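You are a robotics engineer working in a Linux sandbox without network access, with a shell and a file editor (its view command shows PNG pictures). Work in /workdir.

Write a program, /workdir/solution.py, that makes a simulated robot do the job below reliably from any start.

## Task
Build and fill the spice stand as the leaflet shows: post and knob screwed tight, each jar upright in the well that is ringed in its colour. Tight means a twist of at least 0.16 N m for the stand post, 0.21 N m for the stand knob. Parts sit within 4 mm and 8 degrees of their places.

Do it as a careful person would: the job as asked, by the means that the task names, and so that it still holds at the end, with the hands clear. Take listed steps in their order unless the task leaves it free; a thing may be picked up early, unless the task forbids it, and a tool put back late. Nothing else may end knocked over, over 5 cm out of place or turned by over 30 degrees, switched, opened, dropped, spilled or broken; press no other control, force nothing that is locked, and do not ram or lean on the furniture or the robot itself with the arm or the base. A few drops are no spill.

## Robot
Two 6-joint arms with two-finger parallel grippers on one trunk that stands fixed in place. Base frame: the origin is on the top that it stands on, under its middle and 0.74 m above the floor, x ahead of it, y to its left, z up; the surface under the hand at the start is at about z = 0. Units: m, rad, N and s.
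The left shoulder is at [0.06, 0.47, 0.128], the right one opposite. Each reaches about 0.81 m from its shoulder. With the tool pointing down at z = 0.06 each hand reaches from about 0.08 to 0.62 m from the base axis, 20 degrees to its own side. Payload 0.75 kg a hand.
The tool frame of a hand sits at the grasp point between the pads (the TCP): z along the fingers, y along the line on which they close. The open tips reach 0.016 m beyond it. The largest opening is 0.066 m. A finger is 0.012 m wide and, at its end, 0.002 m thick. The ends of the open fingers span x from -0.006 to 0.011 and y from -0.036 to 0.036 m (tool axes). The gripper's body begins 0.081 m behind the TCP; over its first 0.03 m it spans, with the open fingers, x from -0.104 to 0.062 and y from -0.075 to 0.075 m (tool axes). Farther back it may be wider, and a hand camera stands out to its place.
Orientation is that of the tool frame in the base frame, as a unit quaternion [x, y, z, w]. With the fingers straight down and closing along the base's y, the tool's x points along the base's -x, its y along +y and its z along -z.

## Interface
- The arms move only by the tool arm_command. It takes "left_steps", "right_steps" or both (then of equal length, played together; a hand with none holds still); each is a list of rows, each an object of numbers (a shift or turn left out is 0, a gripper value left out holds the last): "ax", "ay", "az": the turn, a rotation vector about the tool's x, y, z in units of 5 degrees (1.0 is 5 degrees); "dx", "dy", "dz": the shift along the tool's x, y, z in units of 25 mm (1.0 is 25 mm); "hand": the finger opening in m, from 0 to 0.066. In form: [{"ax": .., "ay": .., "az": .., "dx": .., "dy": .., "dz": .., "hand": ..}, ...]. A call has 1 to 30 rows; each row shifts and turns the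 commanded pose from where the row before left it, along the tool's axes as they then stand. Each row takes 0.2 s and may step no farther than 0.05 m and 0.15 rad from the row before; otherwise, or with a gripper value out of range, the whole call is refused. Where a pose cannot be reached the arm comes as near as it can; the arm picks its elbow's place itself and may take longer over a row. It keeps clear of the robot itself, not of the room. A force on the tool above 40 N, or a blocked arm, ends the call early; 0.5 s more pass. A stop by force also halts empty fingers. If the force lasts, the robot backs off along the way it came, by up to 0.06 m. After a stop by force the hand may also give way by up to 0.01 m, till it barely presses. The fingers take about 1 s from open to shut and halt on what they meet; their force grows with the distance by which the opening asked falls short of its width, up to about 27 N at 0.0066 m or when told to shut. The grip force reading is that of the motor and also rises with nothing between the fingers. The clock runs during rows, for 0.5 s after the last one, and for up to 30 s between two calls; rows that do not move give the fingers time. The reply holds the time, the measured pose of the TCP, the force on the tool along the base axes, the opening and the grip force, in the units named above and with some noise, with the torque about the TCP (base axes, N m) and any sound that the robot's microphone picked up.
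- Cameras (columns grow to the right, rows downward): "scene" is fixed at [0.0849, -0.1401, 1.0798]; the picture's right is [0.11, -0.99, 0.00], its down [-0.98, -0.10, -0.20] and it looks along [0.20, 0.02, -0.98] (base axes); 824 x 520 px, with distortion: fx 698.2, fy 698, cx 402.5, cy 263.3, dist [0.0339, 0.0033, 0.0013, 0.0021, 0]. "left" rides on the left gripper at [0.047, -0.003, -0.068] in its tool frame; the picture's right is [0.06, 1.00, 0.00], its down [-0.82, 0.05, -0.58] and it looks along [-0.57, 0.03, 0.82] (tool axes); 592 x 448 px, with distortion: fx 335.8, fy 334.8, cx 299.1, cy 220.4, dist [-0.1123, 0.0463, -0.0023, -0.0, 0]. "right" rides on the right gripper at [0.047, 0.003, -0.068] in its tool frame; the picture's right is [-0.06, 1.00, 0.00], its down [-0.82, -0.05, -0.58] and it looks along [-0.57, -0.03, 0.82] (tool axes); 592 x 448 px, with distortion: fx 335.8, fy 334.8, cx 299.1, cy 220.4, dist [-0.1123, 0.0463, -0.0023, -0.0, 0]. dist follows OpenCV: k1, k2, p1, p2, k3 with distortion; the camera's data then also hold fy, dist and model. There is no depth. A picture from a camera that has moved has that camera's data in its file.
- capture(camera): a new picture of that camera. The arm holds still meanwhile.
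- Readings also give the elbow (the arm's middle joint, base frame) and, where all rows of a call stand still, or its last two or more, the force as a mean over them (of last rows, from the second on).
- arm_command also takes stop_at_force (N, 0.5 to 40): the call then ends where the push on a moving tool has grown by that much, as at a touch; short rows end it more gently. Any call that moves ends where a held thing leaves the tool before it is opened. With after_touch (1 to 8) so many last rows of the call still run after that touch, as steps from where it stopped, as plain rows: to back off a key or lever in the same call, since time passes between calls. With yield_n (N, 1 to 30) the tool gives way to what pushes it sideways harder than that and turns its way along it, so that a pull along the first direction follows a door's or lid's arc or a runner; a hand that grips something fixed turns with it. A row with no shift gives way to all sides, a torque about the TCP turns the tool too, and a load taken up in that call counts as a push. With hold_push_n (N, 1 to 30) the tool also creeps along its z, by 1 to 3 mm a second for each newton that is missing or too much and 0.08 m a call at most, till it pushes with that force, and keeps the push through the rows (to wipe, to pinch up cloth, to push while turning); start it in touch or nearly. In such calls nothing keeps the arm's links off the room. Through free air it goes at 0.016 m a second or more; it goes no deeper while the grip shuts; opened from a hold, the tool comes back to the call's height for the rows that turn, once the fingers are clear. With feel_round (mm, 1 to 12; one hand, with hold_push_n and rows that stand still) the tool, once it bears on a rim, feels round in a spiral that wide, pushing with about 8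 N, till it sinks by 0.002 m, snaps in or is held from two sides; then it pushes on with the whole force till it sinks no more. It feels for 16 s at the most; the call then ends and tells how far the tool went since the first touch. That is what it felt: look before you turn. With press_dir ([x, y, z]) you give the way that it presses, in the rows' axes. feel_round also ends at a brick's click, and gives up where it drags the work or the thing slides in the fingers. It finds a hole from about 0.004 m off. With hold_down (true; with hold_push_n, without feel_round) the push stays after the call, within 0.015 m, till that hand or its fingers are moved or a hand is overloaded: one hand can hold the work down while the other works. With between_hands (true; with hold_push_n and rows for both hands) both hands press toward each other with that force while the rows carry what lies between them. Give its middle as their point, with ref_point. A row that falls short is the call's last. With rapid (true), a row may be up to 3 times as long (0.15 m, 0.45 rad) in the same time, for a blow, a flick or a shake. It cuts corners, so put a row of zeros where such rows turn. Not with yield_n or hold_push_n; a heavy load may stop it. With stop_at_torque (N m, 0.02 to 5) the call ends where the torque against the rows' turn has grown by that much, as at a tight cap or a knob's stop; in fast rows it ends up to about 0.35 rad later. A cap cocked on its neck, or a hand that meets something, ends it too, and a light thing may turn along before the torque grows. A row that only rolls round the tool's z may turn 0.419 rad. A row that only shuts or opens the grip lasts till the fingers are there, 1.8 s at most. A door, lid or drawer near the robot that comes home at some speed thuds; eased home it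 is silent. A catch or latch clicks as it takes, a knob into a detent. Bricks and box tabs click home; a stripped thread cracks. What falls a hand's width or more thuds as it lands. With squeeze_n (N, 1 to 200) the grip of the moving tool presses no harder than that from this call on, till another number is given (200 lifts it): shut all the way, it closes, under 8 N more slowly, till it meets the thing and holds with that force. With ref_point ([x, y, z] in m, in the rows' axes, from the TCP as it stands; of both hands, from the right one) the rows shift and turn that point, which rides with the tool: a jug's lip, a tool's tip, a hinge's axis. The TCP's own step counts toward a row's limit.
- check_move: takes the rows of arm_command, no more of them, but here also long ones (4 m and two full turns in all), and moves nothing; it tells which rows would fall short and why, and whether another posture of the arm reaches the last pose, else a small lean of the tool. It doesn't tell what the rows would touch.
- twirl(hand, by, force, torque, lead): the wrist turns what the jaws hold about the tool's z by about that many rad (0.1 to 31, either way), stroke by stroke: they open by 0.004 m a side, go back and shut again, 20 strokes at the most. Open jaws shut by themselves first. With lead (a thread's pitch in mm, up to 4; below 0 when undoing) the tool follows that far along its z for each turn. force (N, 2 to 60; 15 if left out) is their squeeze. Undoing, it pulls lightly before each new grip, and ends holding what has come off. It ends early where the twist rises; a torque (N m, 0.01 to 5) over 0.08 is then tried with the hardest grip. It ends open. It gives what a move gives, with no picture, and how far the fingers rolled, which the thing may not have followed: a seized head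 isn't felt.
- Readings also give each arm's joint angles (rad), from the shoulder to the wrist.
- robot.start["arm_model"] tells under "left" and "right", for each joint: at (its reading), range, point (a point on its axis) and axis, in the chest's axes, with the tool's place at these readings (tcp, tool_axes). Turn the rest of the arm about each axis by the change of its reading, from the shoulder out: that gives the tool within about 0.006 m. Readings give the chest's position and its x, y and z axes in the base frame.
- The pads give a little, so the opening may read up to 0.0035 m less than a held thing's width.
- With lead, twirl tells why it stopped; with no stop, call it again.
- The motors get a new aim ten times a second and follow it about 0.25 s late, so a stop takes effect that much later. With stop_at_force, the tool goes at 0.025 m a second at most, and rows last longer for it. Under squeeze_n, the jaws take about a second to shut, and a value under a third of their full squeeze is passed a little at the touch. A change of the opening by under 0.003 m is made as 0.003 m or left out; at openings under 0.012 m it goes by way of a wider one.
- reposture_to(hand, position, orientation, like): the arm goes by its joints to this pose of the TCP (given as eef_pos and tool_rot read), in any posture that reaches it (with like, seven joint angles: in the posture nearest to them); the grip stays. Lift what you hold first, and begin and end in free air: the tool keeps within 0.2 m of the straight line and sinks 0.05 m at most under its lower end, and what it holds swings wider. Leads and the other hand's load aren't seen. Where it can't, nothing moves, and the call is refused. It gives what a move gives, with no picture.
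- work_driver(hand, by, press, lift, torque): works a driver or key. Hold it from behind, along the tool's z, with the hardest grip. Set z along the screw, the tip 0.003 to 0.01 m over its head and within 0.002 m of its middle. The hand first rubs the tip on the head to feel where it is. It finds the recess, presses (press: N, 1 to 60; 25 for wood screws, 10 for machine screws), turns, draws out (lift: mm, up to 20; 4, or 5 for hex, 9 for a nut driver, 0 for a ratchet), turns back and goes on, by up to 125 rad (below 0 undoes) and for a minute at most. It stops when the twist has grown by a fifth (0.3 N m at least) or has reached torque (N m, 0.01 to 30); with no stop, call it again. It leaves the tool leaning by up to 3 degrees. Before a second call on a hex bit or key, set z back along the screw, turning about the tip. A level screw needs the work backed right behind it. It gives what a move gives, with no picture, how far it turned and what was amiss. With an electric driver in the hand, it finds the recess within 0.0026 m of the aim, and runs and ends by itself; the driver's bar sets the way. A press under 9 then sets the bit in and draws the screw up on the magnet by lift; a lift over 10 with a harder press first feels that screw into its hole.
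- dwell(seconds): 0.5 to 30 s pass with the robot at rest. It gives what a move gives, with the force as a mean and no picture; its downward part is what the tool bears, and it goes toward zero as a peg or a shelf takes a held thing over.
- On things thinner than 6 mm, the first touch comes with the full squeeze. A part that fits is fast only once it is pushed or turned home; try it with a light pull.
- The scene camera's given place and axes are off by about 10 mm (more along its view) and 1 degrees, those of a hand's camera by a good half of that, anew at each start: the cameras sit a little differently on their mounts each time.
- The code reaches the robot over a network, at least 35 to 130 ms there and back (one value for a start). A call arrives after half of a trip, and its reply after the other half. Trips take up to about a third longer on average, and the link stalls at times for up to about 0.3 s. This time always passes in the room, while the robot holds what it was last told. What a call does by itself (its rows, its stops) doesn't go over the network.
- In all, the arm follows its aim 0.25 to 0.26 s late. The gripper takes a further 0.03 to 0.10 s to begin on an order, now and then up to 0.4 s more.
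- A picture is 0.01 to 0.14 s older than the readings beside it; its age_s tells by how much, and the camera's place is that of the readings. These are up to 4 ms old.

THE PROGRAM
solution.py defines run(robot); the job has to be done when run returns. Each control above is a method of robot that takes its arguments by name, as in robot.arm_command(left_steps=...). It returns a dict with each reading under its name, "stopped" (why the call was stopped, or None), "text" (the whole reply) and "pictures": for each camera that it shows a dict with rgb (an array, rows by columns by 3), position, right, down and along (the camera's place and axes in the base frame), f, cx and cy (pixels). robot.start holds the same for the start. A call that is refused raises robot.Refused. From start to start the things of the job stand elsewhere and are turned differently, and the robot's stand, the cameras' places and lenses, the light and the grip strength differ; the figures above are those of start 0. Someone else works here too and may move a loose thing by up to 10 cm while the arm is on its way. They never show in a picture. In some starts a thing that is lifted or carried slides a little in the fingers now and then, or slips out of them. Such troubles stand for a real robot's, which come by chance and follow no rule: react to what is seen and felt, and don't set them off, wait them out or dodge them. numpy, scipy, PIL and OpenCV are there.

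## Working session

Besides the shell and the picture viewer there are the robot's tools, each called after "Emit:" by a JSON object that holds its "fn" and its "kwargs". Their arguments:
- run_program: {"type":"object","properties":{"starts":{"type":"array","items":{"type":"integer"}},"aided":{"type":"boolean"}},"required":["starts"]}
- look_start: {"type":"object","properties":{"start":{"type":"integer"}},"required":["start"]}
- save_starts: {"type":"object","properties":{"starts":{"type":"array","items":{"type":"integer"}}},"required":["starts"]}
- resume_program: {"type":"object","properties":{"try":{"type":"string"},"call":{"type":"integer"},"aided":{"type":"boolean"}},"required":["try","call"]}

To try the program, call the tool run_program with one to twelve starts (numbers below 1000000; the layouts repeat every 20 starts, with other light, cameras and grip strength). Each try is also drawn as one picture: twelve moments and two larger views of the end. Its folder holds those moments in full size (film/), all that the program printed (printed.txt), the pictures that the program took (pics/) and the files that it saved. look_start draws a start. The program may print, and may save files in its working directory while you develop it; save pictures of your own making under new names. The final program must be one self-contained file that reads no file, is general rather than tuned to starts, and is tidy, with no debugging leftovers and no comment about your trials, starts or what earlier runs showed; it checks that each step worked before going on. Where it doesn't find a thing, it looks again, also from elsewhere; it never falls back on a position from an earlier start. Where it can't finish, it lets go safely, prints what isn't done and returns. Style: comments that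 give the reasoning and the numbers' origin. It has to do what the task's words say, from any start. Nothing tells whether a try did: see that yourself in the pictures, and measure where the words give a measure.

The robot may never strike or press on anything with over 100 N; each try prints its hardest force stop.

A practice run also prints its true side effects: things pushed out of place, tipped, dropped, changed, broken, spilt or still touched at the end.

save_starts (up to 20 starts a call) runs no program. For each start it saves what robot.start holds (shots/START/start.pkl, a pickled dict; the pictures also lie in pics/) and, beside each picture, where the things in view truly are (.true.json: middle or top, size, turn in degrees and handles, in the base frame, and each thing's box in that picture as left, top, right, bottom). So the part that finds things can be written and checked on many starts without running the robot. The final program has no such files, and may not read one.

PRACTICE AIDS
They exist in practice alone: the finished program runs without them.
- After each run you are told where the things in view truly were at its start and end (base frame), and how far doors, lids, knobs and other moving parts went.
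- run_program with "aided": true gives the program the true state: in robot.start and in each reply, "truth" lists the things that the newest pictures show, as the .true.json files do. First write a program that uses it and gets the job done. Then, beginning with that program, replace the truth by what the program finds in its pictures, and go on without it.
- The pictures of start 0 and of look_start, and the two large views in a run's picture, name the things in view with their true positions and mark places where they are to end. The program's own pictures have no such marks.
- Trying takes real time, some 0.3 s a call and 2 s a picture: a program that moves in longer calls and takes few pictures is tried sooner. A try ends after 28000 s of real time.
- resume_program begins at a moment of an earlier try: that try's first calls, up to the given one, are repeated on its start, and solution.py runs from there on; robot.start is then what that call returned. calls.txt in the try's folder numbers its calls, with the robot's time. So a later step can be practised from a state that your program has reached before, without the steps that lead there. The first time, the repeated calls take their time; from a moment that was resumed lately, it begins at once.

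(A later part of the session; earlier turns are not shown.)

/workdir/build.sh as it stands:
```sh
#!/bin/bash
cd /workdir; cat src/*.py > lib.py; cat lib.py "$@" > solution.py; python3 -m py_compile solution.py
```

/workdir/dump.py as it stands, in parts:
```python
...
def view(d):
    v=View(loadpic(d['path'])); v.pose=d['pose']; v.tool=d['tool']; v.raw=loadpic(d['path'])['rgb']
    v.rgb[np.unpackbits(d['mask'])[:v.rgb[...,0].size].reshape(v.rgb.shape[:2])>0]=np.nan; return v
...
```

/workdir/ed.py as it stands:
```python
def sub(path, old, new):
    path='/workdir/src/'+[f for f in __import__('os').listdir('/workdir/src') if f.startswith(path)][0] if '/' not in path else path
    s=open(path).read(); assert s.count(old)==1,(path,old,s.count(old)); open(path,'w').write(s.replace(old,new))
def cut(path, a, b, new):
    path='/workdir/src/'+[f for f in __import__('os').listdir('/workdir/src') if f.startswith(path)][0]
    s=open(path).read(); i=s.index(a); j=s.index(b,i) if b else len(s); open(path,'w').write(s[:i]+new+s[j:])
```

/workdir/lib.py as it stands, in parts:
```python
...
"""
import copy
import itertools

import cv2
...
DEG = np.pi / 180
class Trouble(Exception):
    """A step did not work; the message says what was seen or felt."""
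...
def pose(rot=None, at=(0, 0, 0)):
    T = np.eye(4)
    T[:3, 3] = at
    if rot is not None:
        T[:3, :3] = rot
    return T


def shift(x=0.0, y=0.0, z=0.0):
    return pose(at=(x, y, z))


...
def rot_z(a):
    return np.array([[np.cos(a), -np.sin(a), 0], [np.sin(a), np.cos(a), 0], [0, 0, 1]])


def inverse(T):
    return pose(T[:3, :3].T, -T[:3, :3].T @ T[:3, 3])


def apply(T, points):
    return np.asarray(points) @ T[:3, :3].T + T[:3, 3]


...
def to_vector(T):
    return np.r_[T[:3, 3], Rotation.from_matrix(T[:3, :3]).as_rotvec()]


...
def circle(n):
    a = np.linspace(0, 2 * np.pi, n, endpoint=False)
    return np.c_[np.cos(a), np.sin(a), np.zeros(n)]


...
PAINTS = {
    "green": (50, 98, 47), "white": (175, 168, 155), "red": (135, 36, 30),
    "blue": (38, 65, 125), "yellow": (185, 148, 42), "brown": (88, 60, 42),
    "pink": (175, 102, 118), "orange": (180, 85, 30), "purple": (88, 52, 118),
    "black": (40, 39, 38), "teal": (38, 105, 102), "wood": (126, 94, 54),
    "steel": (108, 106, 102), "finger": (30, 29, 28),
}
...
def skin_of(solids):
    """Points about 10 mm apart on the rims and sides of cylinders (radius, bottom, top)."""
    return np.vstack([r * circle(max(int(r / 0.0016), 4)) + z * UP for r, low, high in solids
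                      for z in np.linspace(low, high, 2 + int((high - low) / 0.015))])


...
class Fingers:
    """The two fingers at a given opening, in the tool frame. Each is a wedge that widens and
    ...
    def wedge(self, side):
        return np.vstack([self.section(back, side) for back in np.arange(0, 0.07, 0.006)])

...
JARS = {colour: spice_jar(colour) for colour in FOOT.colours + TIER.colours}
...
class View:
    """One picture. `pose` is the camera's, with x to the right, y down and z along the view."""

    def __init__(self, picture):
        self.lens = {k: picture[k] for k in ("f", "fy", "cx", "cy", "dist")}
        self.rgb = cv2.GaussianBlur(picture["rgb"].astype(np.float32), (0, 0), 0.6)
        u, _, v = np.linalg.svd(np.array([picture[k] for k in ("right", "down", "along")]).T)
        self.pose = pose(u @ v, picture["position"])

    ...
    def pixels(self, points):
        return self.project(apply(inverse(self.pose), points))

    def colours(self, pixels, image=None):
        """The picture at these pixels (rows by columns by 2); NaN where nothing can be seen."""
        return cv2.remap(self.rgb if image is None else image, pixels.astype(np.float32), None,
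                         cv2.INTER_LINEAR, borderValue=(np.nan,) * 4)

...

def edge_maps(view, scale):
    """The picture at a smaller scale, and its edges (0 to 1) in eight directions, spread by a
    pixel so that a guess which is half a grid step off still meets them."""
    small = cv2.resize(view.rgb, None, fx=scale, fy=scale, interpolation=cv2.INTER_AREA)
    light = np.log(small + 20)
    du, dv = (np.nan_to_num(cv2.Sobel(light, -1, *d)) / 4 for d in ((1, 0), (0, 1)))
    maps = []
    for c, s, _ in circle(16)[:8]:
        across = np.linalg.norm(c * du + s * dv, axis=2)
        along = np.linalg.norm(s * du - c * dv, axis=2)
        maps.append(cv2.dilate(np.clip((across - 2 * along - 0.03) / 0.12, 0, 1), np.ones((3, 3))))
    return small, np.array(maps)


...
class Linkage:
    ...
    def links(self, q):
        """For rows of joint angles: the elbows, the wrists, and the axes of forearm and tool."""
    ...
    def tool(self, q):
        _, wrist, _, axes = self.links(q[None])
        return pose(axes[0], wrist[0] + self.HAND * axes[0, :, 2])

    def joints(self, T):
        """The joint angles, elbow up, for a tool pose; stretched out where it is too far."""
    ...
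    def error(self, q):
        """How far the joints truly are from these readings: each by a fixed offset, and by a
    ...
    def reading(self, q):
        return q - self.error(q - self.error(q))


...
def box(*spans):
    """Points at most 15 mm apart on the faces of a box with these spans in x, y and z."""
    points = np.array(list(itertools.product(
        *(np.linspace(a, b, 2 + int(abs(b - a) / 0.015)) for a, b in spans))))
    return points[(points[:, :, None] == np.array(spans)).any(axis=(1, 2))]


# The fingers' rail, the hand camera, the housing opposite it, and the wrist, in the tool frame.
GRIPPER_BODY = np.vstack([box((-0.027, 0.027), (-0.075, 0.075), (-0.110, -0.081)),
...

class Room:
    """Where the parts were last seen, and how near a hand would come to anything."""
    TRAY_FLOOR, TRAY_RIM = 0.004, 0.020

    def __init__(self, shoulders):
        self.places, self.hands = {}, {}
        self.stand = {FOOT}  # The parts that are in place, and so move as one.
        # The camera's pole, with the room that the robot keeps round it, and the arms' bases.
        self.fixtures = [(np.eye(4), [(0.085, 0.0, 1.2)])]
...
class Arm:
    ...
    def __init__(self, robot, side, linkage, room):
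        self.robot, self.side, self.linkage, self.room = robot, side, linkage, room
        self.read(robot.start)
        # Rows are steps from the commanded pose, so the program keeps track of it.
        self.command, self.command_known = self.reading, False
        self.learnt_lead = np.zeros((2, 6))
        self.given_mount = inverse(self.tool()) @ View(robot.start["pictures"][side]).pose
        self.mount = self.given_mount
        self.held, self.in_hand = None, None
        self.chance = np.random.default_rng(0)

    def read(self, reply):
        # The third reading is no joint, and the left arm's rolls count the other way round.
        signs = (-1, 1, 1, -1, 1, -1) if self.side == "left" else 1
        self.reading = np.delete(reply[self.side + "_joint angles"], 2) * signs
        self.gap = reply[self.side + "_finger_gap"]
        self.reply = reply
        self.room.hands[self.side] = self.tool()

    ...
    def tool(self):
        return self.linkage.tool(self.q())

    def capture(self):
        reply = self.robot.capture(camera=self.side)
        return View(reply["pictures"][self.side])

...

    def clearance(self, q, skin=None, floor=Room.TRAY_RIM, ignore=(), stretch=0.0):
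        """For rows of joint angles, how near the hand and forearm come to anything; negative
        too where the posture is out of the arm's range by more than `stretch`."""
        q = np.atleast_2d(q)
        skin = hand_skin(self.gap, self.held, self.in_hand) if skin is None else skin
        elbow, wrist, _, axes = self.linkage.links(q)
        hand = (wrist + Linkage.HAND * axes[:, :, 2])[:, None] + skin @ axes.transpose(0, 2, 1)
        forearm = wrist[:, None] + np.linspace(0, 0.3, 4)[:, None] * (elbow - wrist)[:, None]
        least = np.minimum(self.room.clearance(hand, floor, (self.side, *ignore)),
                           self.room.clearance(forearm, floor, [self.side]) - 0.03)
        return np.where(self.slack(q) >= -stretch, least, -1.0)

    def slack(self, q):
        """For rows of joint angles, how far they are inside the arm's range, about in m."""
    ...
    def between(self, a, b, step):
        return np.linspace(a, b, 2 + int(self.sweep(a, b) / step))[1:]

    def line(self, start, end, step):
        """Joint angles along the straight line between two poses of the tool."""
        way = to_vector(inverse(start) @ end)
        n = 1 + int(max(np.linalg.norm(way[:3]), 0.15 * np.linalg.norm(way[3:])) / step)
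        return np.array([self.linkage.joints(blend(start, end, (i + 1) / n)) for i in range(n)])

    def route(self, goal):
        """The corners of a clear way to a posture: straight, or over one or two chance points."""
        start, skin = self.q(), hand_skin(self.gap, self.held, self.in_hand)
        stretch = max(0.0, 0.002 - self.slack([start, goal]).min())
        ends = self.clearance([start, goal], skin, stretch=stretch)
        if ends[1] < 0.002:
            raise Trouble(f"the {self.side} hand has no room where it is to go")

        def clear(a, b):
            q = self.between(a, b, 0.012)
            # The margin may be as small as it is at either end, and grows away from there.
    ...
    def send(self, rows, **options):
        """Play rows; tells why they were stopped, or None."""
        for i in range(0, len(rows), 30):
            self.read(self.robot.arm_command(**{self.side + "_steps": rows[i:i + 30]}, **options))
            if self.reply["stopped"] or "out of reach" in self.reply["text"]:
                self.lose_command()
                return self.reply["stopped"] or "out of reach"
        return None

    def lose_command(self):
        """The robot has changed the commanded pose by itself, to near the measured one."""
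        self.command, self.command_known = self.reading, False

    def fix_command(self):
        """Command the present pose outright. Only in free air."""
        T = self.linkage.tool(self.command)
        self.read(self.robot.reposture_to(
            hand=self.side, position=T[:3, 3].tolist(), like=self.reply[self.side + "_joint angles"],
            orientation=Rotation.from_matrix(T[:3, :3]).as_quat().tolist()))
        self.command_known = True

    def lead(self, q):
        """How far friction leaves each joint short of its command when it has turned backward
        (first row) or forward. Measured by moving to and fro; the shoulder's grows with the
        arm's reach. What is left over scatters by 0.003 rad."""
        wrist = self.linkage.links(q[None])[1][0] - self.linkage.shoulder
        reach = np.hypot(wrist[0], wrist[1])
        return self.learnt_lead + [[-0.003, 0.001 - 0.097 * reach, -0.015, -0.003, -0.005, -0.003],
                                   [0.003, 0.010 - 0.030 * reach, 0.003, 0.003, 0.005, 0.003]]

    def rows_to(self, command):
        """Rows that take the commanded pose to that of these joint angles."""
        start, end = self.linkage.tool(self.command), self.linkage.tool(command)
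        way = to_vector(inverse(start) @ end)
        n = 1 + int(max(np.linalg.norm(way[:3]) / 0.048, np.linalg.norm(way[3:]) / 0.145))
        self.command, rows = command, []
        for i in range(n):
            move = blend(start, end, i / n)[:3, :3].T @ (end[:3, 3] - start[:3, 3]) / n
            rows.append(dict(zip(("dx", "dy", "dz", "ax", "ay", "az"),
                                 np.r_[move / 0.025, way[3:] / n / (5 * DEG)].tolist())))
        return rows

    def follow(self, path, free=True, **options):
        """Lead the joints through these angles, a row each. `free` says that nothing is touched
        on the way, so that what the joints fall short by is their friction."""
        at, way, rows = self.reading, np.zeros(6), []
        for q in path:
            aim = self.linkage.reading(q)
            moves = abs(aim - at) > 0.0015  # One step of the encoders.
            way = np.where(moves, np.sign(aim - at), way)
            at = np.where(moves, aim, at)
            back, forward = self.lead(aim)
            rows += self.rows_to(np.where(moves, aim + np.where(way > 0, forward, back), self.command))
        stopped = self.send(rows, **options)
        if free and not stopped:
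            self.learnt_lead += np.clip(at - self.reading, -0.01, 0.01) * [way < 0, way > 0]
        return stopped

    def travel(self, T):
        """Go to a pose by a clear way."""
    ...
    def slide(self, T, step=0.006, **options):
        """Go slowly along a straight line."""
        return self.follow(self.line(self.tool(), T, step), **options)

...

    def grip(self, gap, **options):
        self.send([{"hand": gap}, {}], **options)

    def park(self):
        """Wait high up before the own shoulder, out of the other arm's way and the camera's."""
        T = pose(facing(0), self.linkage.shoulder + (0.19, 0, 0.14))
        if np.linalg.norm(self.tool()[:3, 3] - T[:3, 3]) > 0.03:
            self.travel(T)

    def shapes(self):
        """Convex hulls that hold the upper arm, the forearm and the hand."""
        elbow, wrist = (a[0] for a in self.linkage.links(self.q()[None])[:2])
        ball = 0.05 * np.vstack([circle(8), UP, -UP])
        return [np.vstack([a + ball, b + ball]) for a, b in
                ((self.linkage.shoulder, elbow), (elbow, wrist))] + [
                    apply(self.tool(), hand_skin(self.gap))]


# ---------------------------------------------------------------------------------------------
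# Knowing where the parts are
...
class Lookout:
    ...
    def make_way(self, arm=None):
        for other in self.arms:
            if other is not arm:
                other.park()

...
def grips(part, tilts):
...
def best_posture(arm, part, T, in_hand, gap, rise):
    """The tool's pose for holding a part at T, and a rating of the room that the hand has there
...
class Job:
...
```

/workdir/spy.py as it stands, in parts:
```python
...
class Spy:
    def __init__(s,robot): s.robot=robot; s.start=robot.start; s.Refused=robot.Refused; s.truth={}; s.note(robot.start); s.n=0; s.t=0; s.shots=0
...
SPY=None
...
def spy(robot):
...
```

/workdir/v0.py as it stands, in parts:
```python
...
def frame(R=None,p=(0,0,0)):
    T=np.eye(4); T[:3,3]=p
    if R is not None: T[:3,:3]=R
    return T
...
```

```bash
cd /workdir && sed -e 's/  */ /g' runs/014_start4/log.txt | cut -c1-150
```

```text
zero [ 0. 0. 0. 0. -2. 0.] [-0.1 -0.1 0.1] [5.2, -10.9, 1.4]
zero [ 0. 0. 0. 0. -2. 0.] [-0.1 -0.1 0.3] [5.0, -10.3, 1.0]
zero [ 0. -2. 0. 0. -2. 0.] [-0.2 0. 0.4] [4.9, -10.0, 0.7]
zero [ 0. -2. 0. 0. -2. 0.] [-0.2 0. 0.5] [3.5, -8.5, 0.7]
zero [ 0. -2. 2. 2. -2. 0.] [-0.5 0.3 0.6] [4.1, -9.0, 2.0]
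tiny [ 0. -2. 2. 2. -2. 0.] [-0.5 0.3 0.8] [3.3, -8.1, 0.8]
tiny [ 0. -2. 2. 2. -2. 0.] [-0.6 0.3 0.9] [3.2, -7.9, 0.6]
tiny [ 0. -4. 2. 2. -2. 0.] [-0.6 0.2 1.1] [3.1, -6.8, 0.4]
tiny [ 0. -4. 2. 2. -4. 0.] [-0.5 0.2 1.3] [3.7, -7.4, 0.3]
tiny [ 0. -4. 2. 2. -4. 0.] [-0.6 0.2 1.5] [4.0, -7.1, 1.4]
tiny [ 0. -4. 2. 2. -4. 0.] [-0.6 0.2 1.7] [3.0, -6.3, 0.9]
roll [ 0. -6. 3. 0. -4. 35.] [-1.1 -0.3 1.8] [5.3, -9.0, 0.8]
roll [ 0. -6. 8. -3. -9. 0.] [-1.1 -0.2 0.6] [4.9, -12.5, 2.9]
roll [ 0. -6. 14. 2. -14. 38.] [-0.7 0. -1.1] [1.8, -3.1, -1.1]
roll [ 0. -6. 14. 2. -11. 4.] [-1. 0.6 -0.9] [0.5, -1.0, -1.3]
roll [ 0. -7. 14. -2. -11. 40.] [-1.4 0.5 -0.7] [4.7, -11.7, 1.1]
roll [ 0. -7. 14. 2. -11. 4.] [-0.9 0.5 -0.4] [0.0, -0.9, -1.9]
zero [ 0. -7. 14. 0. -11. 4.] [-1. 0.5 0.4] [1.0, -0.9, -2.2]
zero [ 0. -7. 12. 0. -11. 4.] [-0.7 0.3 0.7] [0.3, -2.8, -1.8]
zero [ 0. -9. 12. 0. -11. 4.] [-0.7 0.3 1.2] [1.1, -1.0, -1.0]
zero [ 0. -9. 12. 0. -11. 2.] [-1. 0.6 1.8] [1.2, -2.1, -1.4]
dx.5 [ 0. -9. 12. 0. -11. 2.] [-1. 0.6 2.1] [0.5, -3.1, -0.6]
dx.5 [ 0. -11. 12. 0. -11. 2.] [-1.1 0.7 2.2] [4.5, -9.4, 2.2]
dx.5 [ 0. -11. 21. 0. -13. 0.] [-1.5 1.2 -0.2] [5.5, -11.8, 1.9]
dx.5 [ 0. -11. 21. 0. -13. 0.] [-1.6 1.2 -0.2] [5.5, -10.7, 2.2]
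dx.5 [ 0. -13. 26. 0. -16. 0.] [-1.8 1.6 -1.9] [4.8, -11.3, 2.2]
dx.5 [ 0. -13. 28. 0. -16. 0.] [-1.8 1.7 -1.8] [3.7, -11.8, 1.7]
dx.5 [ 0. -14. 42. 0. -23. 0.] [-2.2 2.9 -6. ] [5.6, -12.8, 2.0]
dx.5 [ 0. -16. 45. 0. -25. 0.] [-2.5 3.4 -6.2] [6.1, -13.1, 0.9]
dx.5 [ 0. -16. 47. 0. -25. 0.] [-2.5 3.4 -6. ] [5.9, -13.2, 1.3]
dx.5 [ 0. -20. 57. 0. -30. 0.] [-2.8 3.9 -7.7] [5.7, -13.9, 1.6]
dx.5 [ 0. -20. 59. 0. -32. -2.] [-2.8 3.9 -7.9] [5.5, -13.3, 2.2]
dx.5 [ 0. -23. 66. 0. -35. -3.] [-3.2 4.4 -8.2] [4.8, -12.9, 1.3]
dy.5 [ 0. -23. 66. 0. -37. -3.] [-3.4 4.3 -7.8] [3.2, -6.3, -0.3]
dy.5 [ 0. -25. 66. 0. -37. -3.] [-3.4 4.3 -7.5] [5.2, -11.4, -0.1]
dy.5 [ 0. -25. 66. 0. -37. -3.] [-3.4 4.4 -7.3] [4.9, -12.3, 1.6]
dy.5 [ 0. -25. 68. 0. -37. -3.] [-3.5 4.4 -7.3] [5.3, -12.8, 0.8]
dy.5 [ 0. -27. 70. 0. -39. -3.] [-3.4 4.4 -7.7] [5.3, -13.0, 1.9]
dy.5 [ 0. -27. 70. 0. -39. -3.] [-3.3 4.5 -7.5] [5.8, -11.4, -0.1]
dy.5 [ 2. -27. 71. -2. -39. 0.] [-1.7 5.6 -7.5] [4.5, -12.2, 2.0]
dy.5 [ 3. -27. 71. -2. -39. 0.] [-1.7 5.6 -7.2] [2.9, -7.4, -0.7]
dy.5 [ 3. -28. 71. -2. -39. 0.] [-1.6 5.4 -6.5] [1.8, -4.5, -1.0]
dy.5 [ 3. -28. 71. -2. -41. 0.] [-1.4 5.5 -6.3] [4.5, -10.9, 0.5]
dy.5 [ 5. -28. 71. -2. -41. 4.] [-0.6 6. -6.1] [2.2, -7.5, -0.7]
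dy.5 [ 5. -30. 71. -3. -41. 4.] [-0.3 6.2 -5.9] [5.2, -10.9, 0.2]
zero [ 7. -30. 73. -3. -41. 4.] [-0.1 6.4 -5.6] [5.3, -9.7, 0.5]
zero [ 7. -32. 73. -3. -41. 4.] [ 0.1 6.4 -5.3] [3.0, -10.0, 1.1]
zero [ 7. -32. 73. -3. -41. 4.] [ 0.2 6.5 -5. ] [3.2, -8.7, 0.1]
zero [ 7. -34. 75. -3. -42. 4.] [ 0.3 6.8 -4.6] [4.5, -8.0, 1.0]
zero [0. 0. 0. 0. 0. 0.] [ 0. 0. -0.4] [0.6, 1.5, 2.6]
zero [0. 0. 1. 0. 0. 0.] [-0.1 0.1 -0.7] [0.9, 0.5, 3.1]
zero [0. 0. 1. 0. 0. 0.] [-0.2 0. -1. ] [-0.5, 0.0, 2.6]
zero [0. 2. 1. 0. 0. 0.] [ 0. -0.2 -0.9] [-0.4, -0.2, 2.1]
zero [0. 2. 3. 0. 0. 0.] [-0.1 -0.3 -1.1] [0.4, 0.3, 1.4]
tiny [0. 2. 3. 0. 0. 0.] [-0.1 -0.3 -1.3] [0.1, 0.1, 2.6]
tiny [0. 2. 3. 0. 0. 0.] [-0.1 -0.3 -1.9] [0.1, -0.4, 2.0]
tiny [0. 2. 3. 0. 0. 0.] [-0.1 -0.3 -2.1] [0.5, -0.4, 2.2]
tiny [ 0. 2. 3. 0. -2. 0.] [-0.1 -0.3 -2.2] [-1.8, -0.7, 1.3]
tiny [ 0. 2. 3. 0. -2. 0.] [-0.1 -0.3 -2.4] [-1.5, -2.3, 0.2]
tiny [ 0. 2. 3. 0. -2. 0.] [-0.5 -0.4 -2.5] [-1.4, -1.4, 0.6]
roll [ 0. 5. 3. 2. 2. 35.] [-0.8 -0.4 -4.2] [-2.4, -4.3, -0.9]
roll [0. 7. 3. 0. 0. 7.] [-0.3 -0.2 -4.2] [-1.1, -0.8, 0.5]
roll [ 0. 7. 3. 0. -5. 40.] [ 0. 0.1 -4.2] [0.6, 0.5, 1.8]
roll [ 0. 9. 3. -2. 2. 8.] [-0.6 -0.6 -5.2] [-4.2, -6.5, -1.2]
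roll [ 0. 9. 1. -2. 2. 40.] [-0.6 -0.5 -5.2] [-2.2, -3.5, 0.6]
roll [0. 9. 1. 0. 2. 0.] [-0.7 -0.3 -5.2] [0.9, 0.9, 1.3]
zero [ 0. 10. 3. 0. 2. 0.] [-0.8 -0.4 -5.4] [-0.5, 0.9, 1.7]
zero [ 0. 10. 3. 0. 2. 0.] [-0.8 -0.4 -5.7] [0.0, 0.2, 1.7]
zero [ 0. 10. 3. 0. 2. 0.] [-0.7 -0.7 -5.9] [-0.4, -0.4, 0.6]
zero [ 0. 10. 3. 0. 0. 0.] [-0.7 -0.7 -6.1] [-0.5, -0.5, 1.2]
dx.5 [ 0. 10. 3. 0. 0. 0.] [-0.7 -0.7 -6.1] [0.2, -0.4, 1.3]
dx.5 [ 0. 10. 5. 0. 0. 0.] [-0.9 -0.6 -6.5] [2.8, 3.5, 1.9]
dx.5 [ 0. 10. 7. 0. -2. 0.] [-1. -0.8 -7. ] [1.5, 2.6, 1.7]
dx.5 [ 0. 10. 8. 0. -3. 0.] [-1.1 -1. -7.7] [1.6, 3.2, 2.3]
dx.5 [-2. 10. 15. 2. -7. -4.] [-1.3 -2.2 -9.3] [2.5, 3.7, 2.1]
dx.5 [-2. 10. 15. 2. -7. -4.] [-1.4 -2.4 -9.6] [2.3, 3.6, 2.3]
dx.5 [-2. 10. 17. 2. -7. -4.] [-1.5 -2.5 -9.8] [1.7, 4.0, 1.5]
dx.5 [-2. 10. 22. 2. -9. -4.] [ -2.2 -3.7 -12.1] [3.5, 4.5, 0.8]
dx.5 [-2. 10. 26. 2. -9. -4.] [ -2.7 -4.2 -12.6] [3.9, 4.6, 1.8]
dx.5 [-2. 10. 26. 2. -9. -4.] [ -2.7 -4.3 -12.7] [2.8, 3.4, 0.7]
dx.5 [ -2. 9. 31. 2. -12. -4.] [ -3.1 -5. -14.3] [4.0, 5.2, 1.3]
dx.5 [ -2. 9. 35. 2. -14. -4.] [ -3.8 -5.7 -15.2] [4.3, 5.2, 1.2]
dy.5 [ -2. 9. 36. 2. -14. -4.] [ -3.9 -5.8 -15.3] [3.8, 7.0, 0.2]
dy.5 [ -2. 9. 36. 2. -14. -4.] [ -3.9 -5.9 -15.3] [4.2, 5.5, 1.0]
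dy.5 [ -2. 9. 36. 2. -14. -4.] [ -4. -6. -15.3] [3.6, 4.3, 0.2]
dy.5 [ -2. 9. 36. 2. -14. -4.] [ -4.3 -5.9 -15.3] [2.3, 1.9, -2.0]
dy.5 [ 0. 7. 36. 2. -14. -4.] [ -4.6 -5.7 -15.3] [2.2, 1.3, -1.6]
dy.5 [ 3. 7. 38. 2. -14. -2.] [ -5.7 -4.9 -15.1] [2.2, 2.2, -1.2]
dy.5 [ 3. 7. 38. 2. -14. -2.] [ -5.8 -4.9 -15. ] [1.3, 2.9, -0.6]
dy.5 [ 3. 7. 38. 2. -14. -2.] [ -5.9 -4.8 -14.9] [-0.2, -0.7, -1.2]
dy.5 [ 5. 7. 36. 2. -14. 1.] [ -7. -4. -14.7] [1.4, 2.5, -0.7]
dy.5 [ 7. 7. 36. 2. -14. 3.] [ -7.7 -3.6 -14.7] [1.3, 2.5, -0.9]
dy.5 [ 7. 7. 38. 2. -14. 3.] [ -7.8 -3.6 -14.6] [1.3, 1.3, -0.1]
dy.5 [ 9. 7. 38. 2. -14. 5.] [ -8.3 -3.3 -14.3] [2.9, 4.8, 0.4]
zero [ 9. 5. 38. 2. -14. 5.] [ -8.5 -3.4 -14.4] [3.6, 3.4, 0.9]
zero [ 9. 5. 40. 2. -14. 5.] [ -8.6 -3.5 -14.3] [2.4, 4.1, 0.6]
zero [ 10. 5. 40. 2. -14. 5.] [ -8.8 -3.6 -14.3] [1.8, 4.3, 0.8]
zero [ 10. 3. 40. 2. -14. 5.] [ -8.9 -3.5 -14.6] [3.0, 3.8, -0.4]
```

```bash
cd /workdir && cat > x6.py <<'E'
def run(robot):
    robot=spy(robot); job=Job(robot); L,R=job.arms
    for a in job.arms: a.park()
    for arm,xy,tilt in ((L,(0.336,-0.128),30),(R,(0.33,-0.06),10)):
        job.lookout.make_way(arm)
        g=grips(JARS['red'],[tilt])[0]
        T,_=best_posture(arm,JARS['red'],shift(*xy,0.06),g.in_hand,0.04,0.025)
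        arm.travel(shift(z=0.03)@T); arm.slide(T); r0=arm.reading; p0=np.array(arm.reply[arm.side+'_eef_pos'])
        signs=(-1,1,1,-1,1,-1) if arm.side=='left' else 1
        def go(tag,dq):
            arm.command=arm.command+np.array(dq)/1000; T=arm.linkage.tool(arm.command); t=SPY.t
            arm.read(robot.reposture_to(hand=arm.side,position=T[:3,3].tolist(),orientation=Rotation.from_matrix(T[:3,:3]).as_quat().tolist(),like=np.insert(arm.command*signs,2,0).tolist()))
            print(tag,dq,((arm.reading-r0)*1000).round(1),((np.array(arm.reply[arm.side+'_eef_pos'])-p0)*1000).round(1),arm.reply[arm.side+'_contact_force'],round(SPY.t-t,2))
        for i in range(3): go('zero',[0]*6)
        for i in range(6): go('roll',[0,0,0,0,0,44*(-1)**i])
        for i in range(8): go('w',[0,0,0,0,3,0])
        for i in range(8): go('w',[0,0,0,0,-3,0])
        for i in range(8): go('e',[0,0,4,0,0,0])
        for i in range(10): go('e',[0,0,-4,0,0,0])
E
./build.sh spy.py x6.py
```

```text
(no output)
```

Emit:
{"fn": "run_program", "kwargs": {"starts": [4], "aided": true}}

```text
start 4: the program ran to its end; ended at 98 s after 95 calls; force stops 0; side effects: none; picture: runs/015_start4/film.png
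truly, at the start (base frame, m): spice stand foot middle [0.332, -0.062, 0.022], turned -86.0 degrees; spice tier middle [0.33, -0.396, 0.014], turned -63.0 degrees; green oregano jar middle [0.34, 0.226, 0.042], turned -4.0 degrees; white sea salt jar middle [0.262, 0.295, 0.042], turned 3.0 degrees; red paprika jar middle [0.418, 0.158, 0.042], turned 10.0 degrees; blue thyme jar middle [0.334, 0.37, 0.042], turned 17.0 degrees; yellow mustard jar middle [0.412, 0.302, 0.042], turned -4.0 degrees; brown cumin jar middle [0.268, 0.151, 0.042], turned 3.0 degrees; orange cayenne jar middle [0.259, 0.367, 0.042], turned 10.0 degrees; purple sage jar middle [0.343, 0.155, 0.042], turned 17.0 degrees; black allspice jar middle [0.265, 0.223, 0.042], turned -4.0 degrees; teal parsley jar middle [0.408, 0.374, 0.042], turned 3.0 degrees; pink ginger jar middle [0.337, 0.298, 0.042], turned 10.0 degrees; stand post middle [0.38, -0.254, 0.074], turned -88.0 degrees; stand knob middle [0.27, -0.258, 0.023], turned -88.0 degrees; cream parts tray middle [0.329, -0.356, 0.01], turned -88.0 degrees
truly, at the end (base frame, m): spice stand foot middle [0.332, -0.062, 0.022], turned -86.0 degrees; spice tier middle [0.33, -0.396, 0.014], turned -63.0 degrees; green oregano jar middle [0.34, 0.226, 0.042], turned -4.0 degrees; white sea salt jar middle [0.262, 0.295, 0.042], turned 3.0 degrees; red paprika jar middle [0.418, 0.158, 0.042], turned 10.0 degrees; blue thyme jar middle [0.334, 0.37, 0.042], turned 17.0 degrees; yellow mustard jar middle [0.412, 0.302, 0.042], turned -4.0 degrees; brown cumin jar middle [0.268, 0.151, 0.042], turned 3.0 degrees; orange cayenne jar middle [0.259, 0.367, 0.042], turned 10.0 degrees; purple sage jar middle [0.343, 0.155, 0.042], turned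 17.0 degrees; black allspice jar middle [0.265, 0.223, 0.042], turned -4.0 degrees; teal parsley jar middle [0.408, 0.374, 0.042], turned 3.0 degrees; pink ginger jar middle [0.337, 0.298, 0.042], turned 10.0 degrees; stand post middle [0.38, -0.254, 0.074], turned -88.0 degrees; stand knob middle [0.27, -0.258, 0.023], turned -88.0 degrees; spice leaflet middle [0.598, -0.022, 0.133], turned -90.0 degrees
```

```bash
cd /workdir && sed -e 's/  */ /g' runs/015_start4/log.txt | cut -c1-150 | uniq | head -100
```

```text
zero [0, 0, 0, 0, 0, 0] [ 0. 0. 2. 0. -1. 0.] [0. 0. 0.2] [4.6, -10.8, 0.8] 0.9
zero [0, 0, 0, 0, 0, 0] [ 0. 0. 2. 0. -1. 0.] [0. 0. 0.5] [4.5, -8.4, -0.1] 0.7
zero [0, 0, 0, 0, 0, 0] [ 0. -2. 2. 0. -1. 0.] [0. 0.1 0.8] [4.3, -7.5, 0.2] 0.8
roll [0, 0, 0, 0, 0, 44] [ 0. -3. 4. 4. -1. 37.] [0.4 0.5 1.3] [0.5, -1.8, -2.2] 0.9
roll [0, 0, 0, 0, 0, -44] [ 0. -3. 4. 4. -5. -1.] [ 0.8 -0.1 2.1] [5.4, -10.4, 1.7] 0.8
roll [0, 0, 0, 0, 0, 44] [ 0. -5. 9. 4. -8. 33.] [0.7 0.5 0.8] [5.6, -14.4, 0.9] 0.8
roll [0, 0, 0, 0, 0, -44] [ 0. -7. 13. 4. -12. 4.] [0.6 0.2 1.3] [7.1, -13.4, 1.7] 0.8
roll [0, 0, 0, 0, 0, 44] [ 0. -7. 11. 0. -7. 40.] [-0.1 0.7 1.2] [0.0, -1.5, -2.3] 0.9
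roll [0, 0, 0, 0, 0, -44] [ 0. -7. 13. 2. -8. 2.] [-0.1 0.4 1.8] [3.8, -8.0, -0.1] 0.8
w [0, 0, 0, 0, 3, 0] [ 0. -9. 14. 2. -12. 2.] [-0.1 0.3 1.8] [5.6, -12.6, 1.8] 0.8
w [0, 0, 0, 0, 3, 0] [ 0. -9. 20. 2. -14. 0.] [-0.2 0.9 0.6] [6.8, -13.2, 1.1] 0.8
w [0, 0, 0, 0, 3, 0] [ 0. -9. 13. 0. 4. 0.] [-1.2 2.5 1.1] [-0.7, 2.4, -3.5] 0.8
w [0, 0, 0, 0, 3, 0] [ 0. -10. 13. 0. 4. 0.] [-1.2 2.5 1.5] [3.5, -6.6, 0.0] 0.8
w [0, 0, 0, 0, 3, 0] [ 0. -10. 18. 0. -3. 0.] [-1.1 2.5 0.5] [5.7, -12.1, 1.1] 0.8
w [0, 0, 0, 0, 3, 0] [ 0. -10. 14. 2. 7. 0.] [-1. 3.2 1.6] [-0.1, -1.3, -2.4] 0.8
w [0, 0, 0, 0, 3, 0] [ 0. -10. 14. 2. 7. 0.] [-1. 3.2 1.9] [3.2, -8.3, -0.2] 0.8
w [0, 0, 0, 0, 3, 0] [ 0. -10. 9. 2. 20. 0.] [-1.7 4.8 2.2] [-0.9, 2.8, -2.8] 0.8
w [0, 0, 0, 0, -3, 0] [ 0. -12. 9. 2. 20. 0.] [-1.7 4.8 2.6] [0.5, -1.4, -1.2] 0.8
w [0, 0, 0, 0, -3, 0] [ 0. -10. 0. 2. 20. 0.] [-1.1 3.4 5.9] [-2.7, 4.2, -3.0] 0.8
w [0, 0, 0, 0, -3, 0] [ 0. -12. 4. 2. 11. 0.] [-0.9 2.5 6. ] [4.4, -11.7, 1.0] 0.8
w [0, 0, 0, 0, -3, 0] [ 0. -12. 6. 2. 9. 0.] [-0.9 2.5 6. ] [5.6, -10.7, 1.9] 0.8
w [0, 0, 0, 0, -3, 0] [ 0. -12. 4. 2. 11. 0.] [-0.9 2.4 6.2] [-0.1, 1.2, -2.8] 0.8
w [0, 0, 0, 0, -3, 0] [ 0. -12. 7. 2. 2. 0.] [-0.6 1.5 6. ] [2.0, -2.6, -0.6] 0.8
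w [0, 0, 0, 0, -3, 0] [ 0. -14. 6. 2. 2. 0.] [-0.6 1.4 6.4] [-1.3, 1.3, -1.8] 0.8
w [0, 0, 0, 0, -3, 0] [ 0. -14. 7. 0. -1. 0.] [-0.4 1.1 7.2] [2.1, -4.7, -0.2] 0.8
e [0, 0, 4, 0, 0, 0] [ 0. -14. 14. 0. -10. 0.] [-0.1 0.6 5.8] [4.4, -11.3, 1.8] 0.8
e [0, 0, 4, 0, 0, 0] [ 0. -16. 14. 0. -10. 0.] [-0.1 0.6 5.9] [2.4, -5.7, 0.6] 0.8
e [0, 0, 4, 0, 0, 0] [ 0. -16. 20. 2. -8. 0.] [-0.6 1.9 3.9] [0.2, -1.6, -1.7] 0.8
e [0, 0, 4, 0, 0, 0] [ 0. -16. 21. 2. -8. 0.] [-0.6 2.2 3.4] [4.1, -10.2, 1.8] 0.8
e [0, 0, 4, 0, 0, 0] [ 0. -17. 32. 4. -14. 0.] [-0.7 2.6 0.5] [5.0, -11.3, 2.4] 0.8
e [0, 0, 4, 0, 0, 0] [ 0. -17. 34. 4. -10. 0.] [-1.2 3.8 -0.3] [-0.5, 0.3, -1.8] 0.8
e [0, 0, 4, 0, 0, 0] [ 0. -17. 42. 4. -14. 0.] [-1.5 4.5 -2.8] [3.6, -9.1, 1.7] 0.8
e [0, 0, 4, 0, 0, 0] [ 0. -19. 48. 4. -15. 0.] [-1.8 5.1 -4.7] [4.4, -9.8, 0.6] 0.8
e [0, 0, -4, 0, 0, 0] [ 0. -17. 42. 2. -7. 0.] [-2.2 5.5 -3.3] [-1.9, 3.9, -2.5] 0.8
e [0, 0, -4, 0, 0, 0] [ 0. -19. 35. 2. -8. 0.] [-1.5 4.3 -0.5] [2.6, -5.6, -0.1] 0.8
e [0, 0, -4, 0, 0, 0] [ 0. -17. 30. 2. -7. 0.] [-1.4 3.5 1. ] [-1.6, 4.2, -4.3] 0.8
e [0, 0, -4, 0, 0, 0] [ 0. -17. 18. 2. 2. 0.] [-1.2 3. 5. ] [-3.1, 5.6, -2.7] 0.8
e [0, 0, -4, 0, 0, 0] [ 0. -17. 18. 5. -1. 0.] [-0.4 2.6 5.7] [0.5, -1.5, -0.9] 0.8
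e [0, 0, -4, 0, 0, 0] [ 0. -17. 18. -2. -3. 0.] [-1.2 2.3 5.6] [2.4, -5.2, -1.3] 0.8
e [0, 0, -4, 0, 0, 0] [ 0. -17. 13. 2. -3. 0.] [-0.6 1.5 7.6] [-2.2, 4.4, -4.0] 0.7
e [0, 0, -4, 0, 0, 0] [ 0. -17. 7. 4. -1. 0.] [0.2 1. 9.7] [-3.2, 5.4, -3.9] 0.8
e [0, 0, -4, 0, 0, 0] [ 0. -19. 13. 4. -14. 0.] [ 0.3 -0.3 9.3] [5.2, -11.4, 1.8] 0.8
e [0, 0, -4, 0, 0, 0] [ 0. -17. -8. 2. 4. 0.] [ 0.5 -0.7 15.6] [0.8, -0.3, -0.6] 0.8
zero [0, 0, 0, 0, 0, 0] [ 2. 5. 0. 0. -1. 2.] [-0.3 0.1 -2.5] [-1.1, -0.3, 1.4] 0.8
zero [0, 0, 0, 0, 0, 0] [ 2. 5. 0. 0. -1. 2.] [-0.3 0.1 -2.7] [-0.9, 0.3, 1.8] 0.8
zero [0, 0, 0, 0, 0, 0] [ 2. 5. 0. 0. -1. 2.] [-0.3 0.1 -2.8] [-0.4, -1.2, 2.1] 0.8
roll [0, 0, 0, 0, 0, 44] [ 4. 7. 0. -3. -1. 49.] [-0.3 -0.2 -3.9] [-2.1, -5.0, 0.4] 0.8
roll [0, 0, 0, 0, 0, -44] [ 4. 9. 0. -3. 0. 9.] [-0.4 -0.4 -4.2] [-2.2, -2.8, 0.4] 0.9
roll [0, 0, 0, 0, 0, 44] [ 4. 9. 0. -3. -3. 46.] [-0.2 0. -4.3] [1.2, 0.9, 1.8] 0.8
roll [0, 0, 0, 0, 0, -44] [ 4. 9. 2. -3. -3. 11.] [-0.4 0.2 -4.3] [-0.7, -0.5, 0.8] 0.8
roll [0, 0, 0, 0, 0, 44] [ 4. 9. 0. -5. 0. 46.] [-0.5 -0.3 -4.8] [-1.3, -2.0, 0.2] 0.8
roll [0, 0, 0, 0, 0, -44] [ 4. 10. 0. -3. 2. 14.] [-1.2 -0.5 -5.2] [-3.6, -5.6, -2.0] 0.8
w [0, 0, 0, 0, 3, 0] [ 4. 10. 0. -3. 0. 9.] [-0.8 -0.1 -5.2] [1.1, 0.6, 1.6] 0.9
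w [0, 0, 0, 0, 3, 0] [ 4. 10. 0. -3. 4. 9.] [-1.2 -0.8 -5.4] [-1.4, -3.3, 0.3] 0.8
w [0, 0, 0, 0, 3, 0] [ 4. 10. 0. -3. 4. 9.] [-1.2 -0.8 -5.5] [-0.2, 1.3, 0.6] 0.8
w [0, 0, 0, 0, 3, 0] [ 4. 10. 0. -3. 7. 9.] [-1.6 -1.8 -5.4] [-2.2, -2.8, 0.2] 0.8
w [0, 0, 0, 0, 3, 0] [ 4. 10. 2. -3. 7. 9.] [-1.6 -1.8 -5.5] [-0.5, -1.2, 1.3] 0.8
w [0, 0, 0, 0, 3, 0] [ 4. 10. 2. -3. 13. 9.] [-2.1 -2.3 -6.2] [-0.2, 0.2, 0.7] 0.8
w [0, 0, 0, 0, 3, 0] [ 4. 10. 2. -3. 14. 9.] [-2.4 -2.8 -6.4] [-0.7, -0.2, 1.1] 0.8
w [0, 0, 0, 0, 3, 0] [ 4. 10. 2. -3. 14. 9.] [-2.5 -3. -6.4] [-0.4, 0.7, 0.2] 0.8
w [0, 0, 0, 0, -3, 0] [ 4. 10. 2. -3. 14. 9.] [-2.5 -3.1 -6.6] [0.4, -0.2, 1.1] 0.8
w [0, 0, 0, 0, -3, 0] [ 4. 12. 2. -3. 18. 9.] [-2.9 -3.2 -6.4] [-3.3, -2.8, -0.7] 0.7
w [0, 0, 0, 0, -3, 0] [ 4. 12. 2. -3. 20. 9.] [-2.9 -3.3 -6.4] [-3.6, -5.7, -1.4] 0.9
w [0, 0, 0, 0, -3, 0] [ 4. 12. 2. -3. 11. 9.] [-2. -2.1 -6.5] [0.0, -0.8, 0.9] 0.8
w [0, 0, 0, 0, -3, 0] [ 4. 12. 2. -3. 11. 9.] [-2. -2. -6.6] [-0.2, 0.1, 0.6] 0.8
w [0, 0, 0, 0, -3, 0] [ 4. 12. 2. -3. 11. 9.] [-2. -1.9 -6.6] [-2.1, -2.9, 0.1] 0.7
w [0, 0, 0, 0, -3, 0] [ 4. 12. 0. -3. 11. 9.] [-1.9 -1.8 -6.6] [-4.0, -6.0, -1.3] 0.8
w [0, 0, 0, 0, -3, 0] [ 4. 12. 0. -3. 2. 9.] [-1. -0.5 -6.2] [-1.4, -0.5, 0.9] 0.8
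e [0, 0, 4, 0, 0, 0] [ 4. 12. 5. -3. -3. 9.] [-1.1 -0.5 -7.5] [2.0, 3.4, 2.2] 0.8
e [0, 0, 4, 0, 0, 0] [ 4. 12. 5. -3. 0. 9.] [-1.3 -1.3 -7.6] [-0.1, 1.0, 0.6] 0.9
e [0, 0, 4, 0, 0, 0] [ 4. 12. 9. -3. 0. 9.] [-2. -1.9 -8.8] [1.4, 3.0, 2.6] 0.8
e [0, 0, 4, 0, 0, 0] [ 4. 12. 12. -3. -1. 9.] [-2.4 -2.7 -9.9] [-0.5, -0.3, 0.2] 0.8
e [0, 0, 4, 0, 0, 0] [ 4. 12. 16. -3. -1. 9.] [ -2.7 -3.3 -11.2] [1.2, 3.3, 2.0] 0.8
e [0, 0, 4, 0, 0, 0] [ 4. 14. 16. -3. -1. 9.] [ -2.9 -3.6 -11.6] [0.3, 1.4, 2.6] 0.8
e [0, 0, 4, 0, 0, 0] [ 4. 14. 24. -3. -1. 9.] [ -4. -5.6 -14.1] [1.5, 3.2, 1.7] 0.8
e [0, 0, 4, 0, 0, 0] [ 4. 14. 24. -3. -1. 9.] [ -4.1 -5.8 -14.4] [1.0, 1.1, 0.5] 0.7
e [0, 0, -4, 0, 0, 0] [ 4. 14. 26. -3. 0. 9.] [ -4.7 -6.3 -14.6] [-1.5, -2.5, -0.2] 0.8
e [0, 0, -4, 0, 0, 0] [ 4. 14. 24. -5. 2. 9.] [ -4.5 -6.7 -14.6] [-2.1, -2.5, -0.5] 0.8
e [0, 0, -4, 0, 0, 0] [ 4. 14. 23. -5. 4. 9.] [ -3.9 -6. -14. ] [-3.3, -5.4, -0.3] 0.8
e [0, 0, -4, 0, 0, 0] [ 4. 14. 21. -5. 2. 9.] [ -3.6 -5.3 -13.5] [-1.3, -2.0, 0.5] 0.8
e [0, 0, -4, 0, 0, 0] [ 4. 14. 14. -5. 2. 9.] [ -2.7 -4. -11.5] [-4.5, -6.9, -1.9] 0.8
e [0, 0, -4, 0, 0, 0] [ 4. 14. 14. -5. 0. 9.] [ -2.5 -3.7 -11.3] [-1.3, -2.7, -0.8] 0.8
e [0, 0, -4, 0, 0, 0] [ 4. 14. 9. -5. 0. 9.] [-1.9 -2.5 -9.8] [-3.7, -5.5, -2.3] 0.8
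e [0, 0, -4, 0, 0, 0] [ 4. 14. 7. -5. 2. 9.] [-1.5 -1.9 -9.1] [-2.0, -3.4, -0.2] 0.8
e [0, 0, -4, 0, 0, 0] [ 4. 14. 0. -5. 2. 9.] [-0.8 -0.6 -7.4] [-4.0, -5.9, -1.1] 0.8
e [0, 0, -4, 0, 0, 0] [ 4. 14. -2. -5. 4. 9.] [-0.5 -0.3 -6.6] [-2.0, -2.6, 0.1] 0.8
```

```bash
cd /workdir && python3 - <<'E'
from ed import *
sub('b','"steel": (108, 106, 102), "finger": (30, 29, 28),','"steel": (108, 106, 102), "finger": (32, 29, 26),')
sub('b','"wood": (126, 94, 54)','"wood": (126, 95, 57)')
sub('c','''    def __init__(self, picture):
        self.lens = {k: picture[k] for k in ("f", "fy", "cx", "cy", "dist")}
        self.rgb = cv2.GaussianBlur(picture["rgb"].astype(np.float32), (0, 0), 0.6)
''','''    def __init__(self, picture, gain=1.0):
        self.lens = {k: picture[k] for k in ("f", "fy", "cx", "cy", "dist")}
        self.rgb = cv2.GaussianBlur((picture["rgb"] * gain).astype(np.float32), (0, 0), 0.6)
''')
sub('c','''def edge_maps(''','''def colour_gain(sightings):
    """The gains for red, green and blue that give the bare wood round the foot's stud its usual
    colour, from pairs of a view and the foot's pose."""
    wood = [view.colours(view.pixels(apply(T, 0.024 * circle(24)))[None]) for view, T in sightings]
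    return PAINTS["wood"] / np.nanmedian(wood, axis=(0, 1, 2))


def edge_maps(''')
cut('e','# The fingers\' rail','class Room','''def hand_pieces(gap):
    """Points on the convex pieces of the gripper at this opening, in the tool frame: the rail,
    the camera, the housing opposite it, the wrist, and the fingers with their carriages."""
    pieces = [box((-0.027, 0.027), (-0.075, 0.075), (-0.110, -0.081)),
              box((0.036, 0.065), (-0.014, 0.014), (-0.110, -0.070)),
              box((-0.104, -0.045), (-0.026, 0.026), (-0.143, -0.099)),
              skin_of([(0.04, -0.21, -0.14)])[::4]]
    for side in (1, -1):
        span = side * gap / 2, side * (gap / 2 + 0.029)
        pieces += [Fingers(gap).wedge(side), box((-0.029, 0.029), span, (-0.08, -0.066))]
    return pieces


@functools.lru_cache(maxsize=32)
def hand_skin(gap):
    return np.vstack(hand_pieces(gap))


''')
sub('a','import copy\nimport itertools','import copy\nimport functools\nimport itertools')
sub('f','''        self.command, self.command_known = self.reading, False
        self.learnt_lead = np.zeros((2, 6))
''','''        self.lose_command()
        self.gain = 1.0
''')
sub('f','return View(reply["pictures"][self.side])','return View(reply["pictures"][self.side], self.gain)')
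sub('f','skin = hand_skin(self.gap, self.held, self.in_hand) if skin is None else skin','skin = self.skin() if skin is None else skin')
sub('f','start, skin = self.q(), hand_skin(self.gap, self.held, self.in_hand)','start, skin = self.q(), self.skin()')
sub('f','''    def clearance(self, q,''','''    def skin(self):
        """Points on the gripper and on what it holds, in the tool frame."""
        return np.vstack([hand_skin(self.gap)]
                         + ([apply(self.in_hand, self.held.skin)] if self.held else []))

    def clearance(self, q,''')
sub('f','''        self.command, self.command_known = self.reading, False

    def fix''','''        self.command, self.command_known = self.reading, False
        self.aim, self.turning, self.trim = self.q(), np.zeros(6), np.zeros(3)

    def fix''')
cut('f','    def lead(self','    def rows_to','''    def lead(self, q):
        """How far each joint's command must run ahead of it, by the way it last turned. Friction
        and sag were measured by moving to and fro; the shoulder's grow with the arm's reach."""
        wrist = self.linkage.links(q[None])[1][0] - self.linkage.shoulder
        reach = np.hypot(wrist[0], wrist[1])
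        sag = np.array([0, 0.005 - 0.061 * reach, -0.006, 0, -0.004, 0])
        friction = np.array([0.003, 0.004 + 0.031 * reach, 0.010, 0.003, 0.006, 0.003])
        return sag + self.turning * friction

''')
cut('f','    def follow(self','    def grip(self','''    def follow(self, path, **options):
        """Lead the joints through these angles, a row each."""
        rows = []
        for q in path:
            moves = abs(q - self.aim) > 0.0015  # One step of the encoders.
            self.turning = np.where(moves, np.sign(q - self.aim), self.turning)
            self.aim = np.where(moves, q, self.aim)
            rows += self.rows_to(self.linkage.reading(q) + self.lead(q))
        return self.send(rows, **options)

    def travel(self, T):
        """Go to a pose by a clear way."""
        self.trim = np.zeros(3)
        for corner in self.route(self.linkage.joints(T)):
            stopped = self.follow(self.between(self.aim, corner, 0.035))
            if stopped:
                raise Trouble(f"the {self.side} arm was stopped on its way: {stopped}")
            if not self.command_known and self.clearance(self.q())[0] > 0.025:
                self.fix_command()

    def slide(self, *poses, **options):
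        """Go slowly along straight lines through these poses."""
        poses = [self.linkage.tool(self.aim)] + [shift(*self.trim) @ T for T in poses]
        return self.follow(np.vstack([self.line(a, b, 0.006) for a, b in zip(poses, poses[1:])]),
                           **options)

    def rise(self, height):
        """Go straight up, as far of this height as the arm reaches."""
        self.trim, start = np.zeros(3), self.tool()
        path = self.line(start, shift(z=height) @ start, 0.006)
        self.follow(path[self.slack(path) > -self.STRETCH])

    def settle(self, T, within, point=(0, 0, 0), hop=0.008):
        """Bring a point of the tool this near to its place, seen from above. Each try comes down
        the same way, so the joints' friction errs alike, and is aimed off by the last error."""
        for attempt in range(6):
            off = apply(T, point) - apply(self.tool(), point)
            if np.hypot(off[0], off[1]) < within and abs(off[2]) < 0.003:
                return
            # A third of an error is chance.
            self.trim = np.clip(self.trim + 0.7 * off, -0.012, 0.012)
            self.slide(shift(z=hop) @ T, T)

''')
cut('f','                ((self.linkage.shoulder, elbow), (elbow, wrist))]',None,'''                ((self.linkage.shoulder, elbow), (elbow, wrist))] + [
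                    apply(self.tool(), piece) for piece in hand_pieces(self.gap)]


''')
E
cat > x5.py <<'E'
def run(robot):
    robot=spy(robot); job=Job(robot); L,R=job.arms
    for a in job.arms: a.park()
    rng=np.random.default_rng(int(robot.start['left_eef_pos'][0]*1e4))
    def show(tag,arm,T,pt):
        q=arm.linkage.joints(T); d=apply(arm.tool(),pt)-apply(T,pt); d=rot_z(-q[0])@d
        print(tag,SPY.n,'dq',((arm.q()-arm.aim)*1000).round(0),arm.turning,'rtz',(d*1000).round(1),'tilt',(np.linalg.norm(to_vector(inverse(T)@arm.tool())[3:])/DEG).round(1),'F',arm.reply[arm.side+'_contact_force'])
    for arm,xy,tilt,z in ((L,(0.336,-0.128),30,.04),(L,(0.29,-0.09),20,.04),(L,(0.33,0.2),10,.03),(R,(0.33,-0.06),10,.04),(R,(0.3,-0.17),0,.04),(R,(0.34,-0.012),0,.118)):
        job.lookout.make_way(arm)
        g=grips(JARS['red'],[tilt])[0]; pt=g.in_hand[:3,3]
        for rep in range(2):
            seat=shift(xy[0]+rng.normal()*.002,xy[1]+rng.normal()*.002,z+0.07*(xy[1]>.1))
            T,_=best_posture(arm,JARS['red'],seat,g.in_hand,0.04,0.019)
            if T is None: print('none'); continue
            print(arm.side,xy,tilt,arm.linkage.joints(T).round(2),arm.slack(arm.linkage.joints(T)))
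            arm.travel(shift(0,0.1*np.sign(arm.linkage.shoulder[1]),0.08)@T)
            h=0.045 if z<.1 else 0.019
            arm.travel(shift(z=h)@T); show(' 45',arm,shift(z=h)@T,pt)
            H=shift(z=0.019)@T
            arm.slide(H); show(' 19',arm,H,pt)
            arm.settle(H,0.0008,pt); show('set',arm,H,pt)
            arm.slide(shift(z=.01)@T); show(' 10',arm,shift(z=.01)@T,pt)
            arm.slide(T); show('  0',arm,T,pt)
E
./build.sh spy.py x5.py
```

```text
(no output)
```

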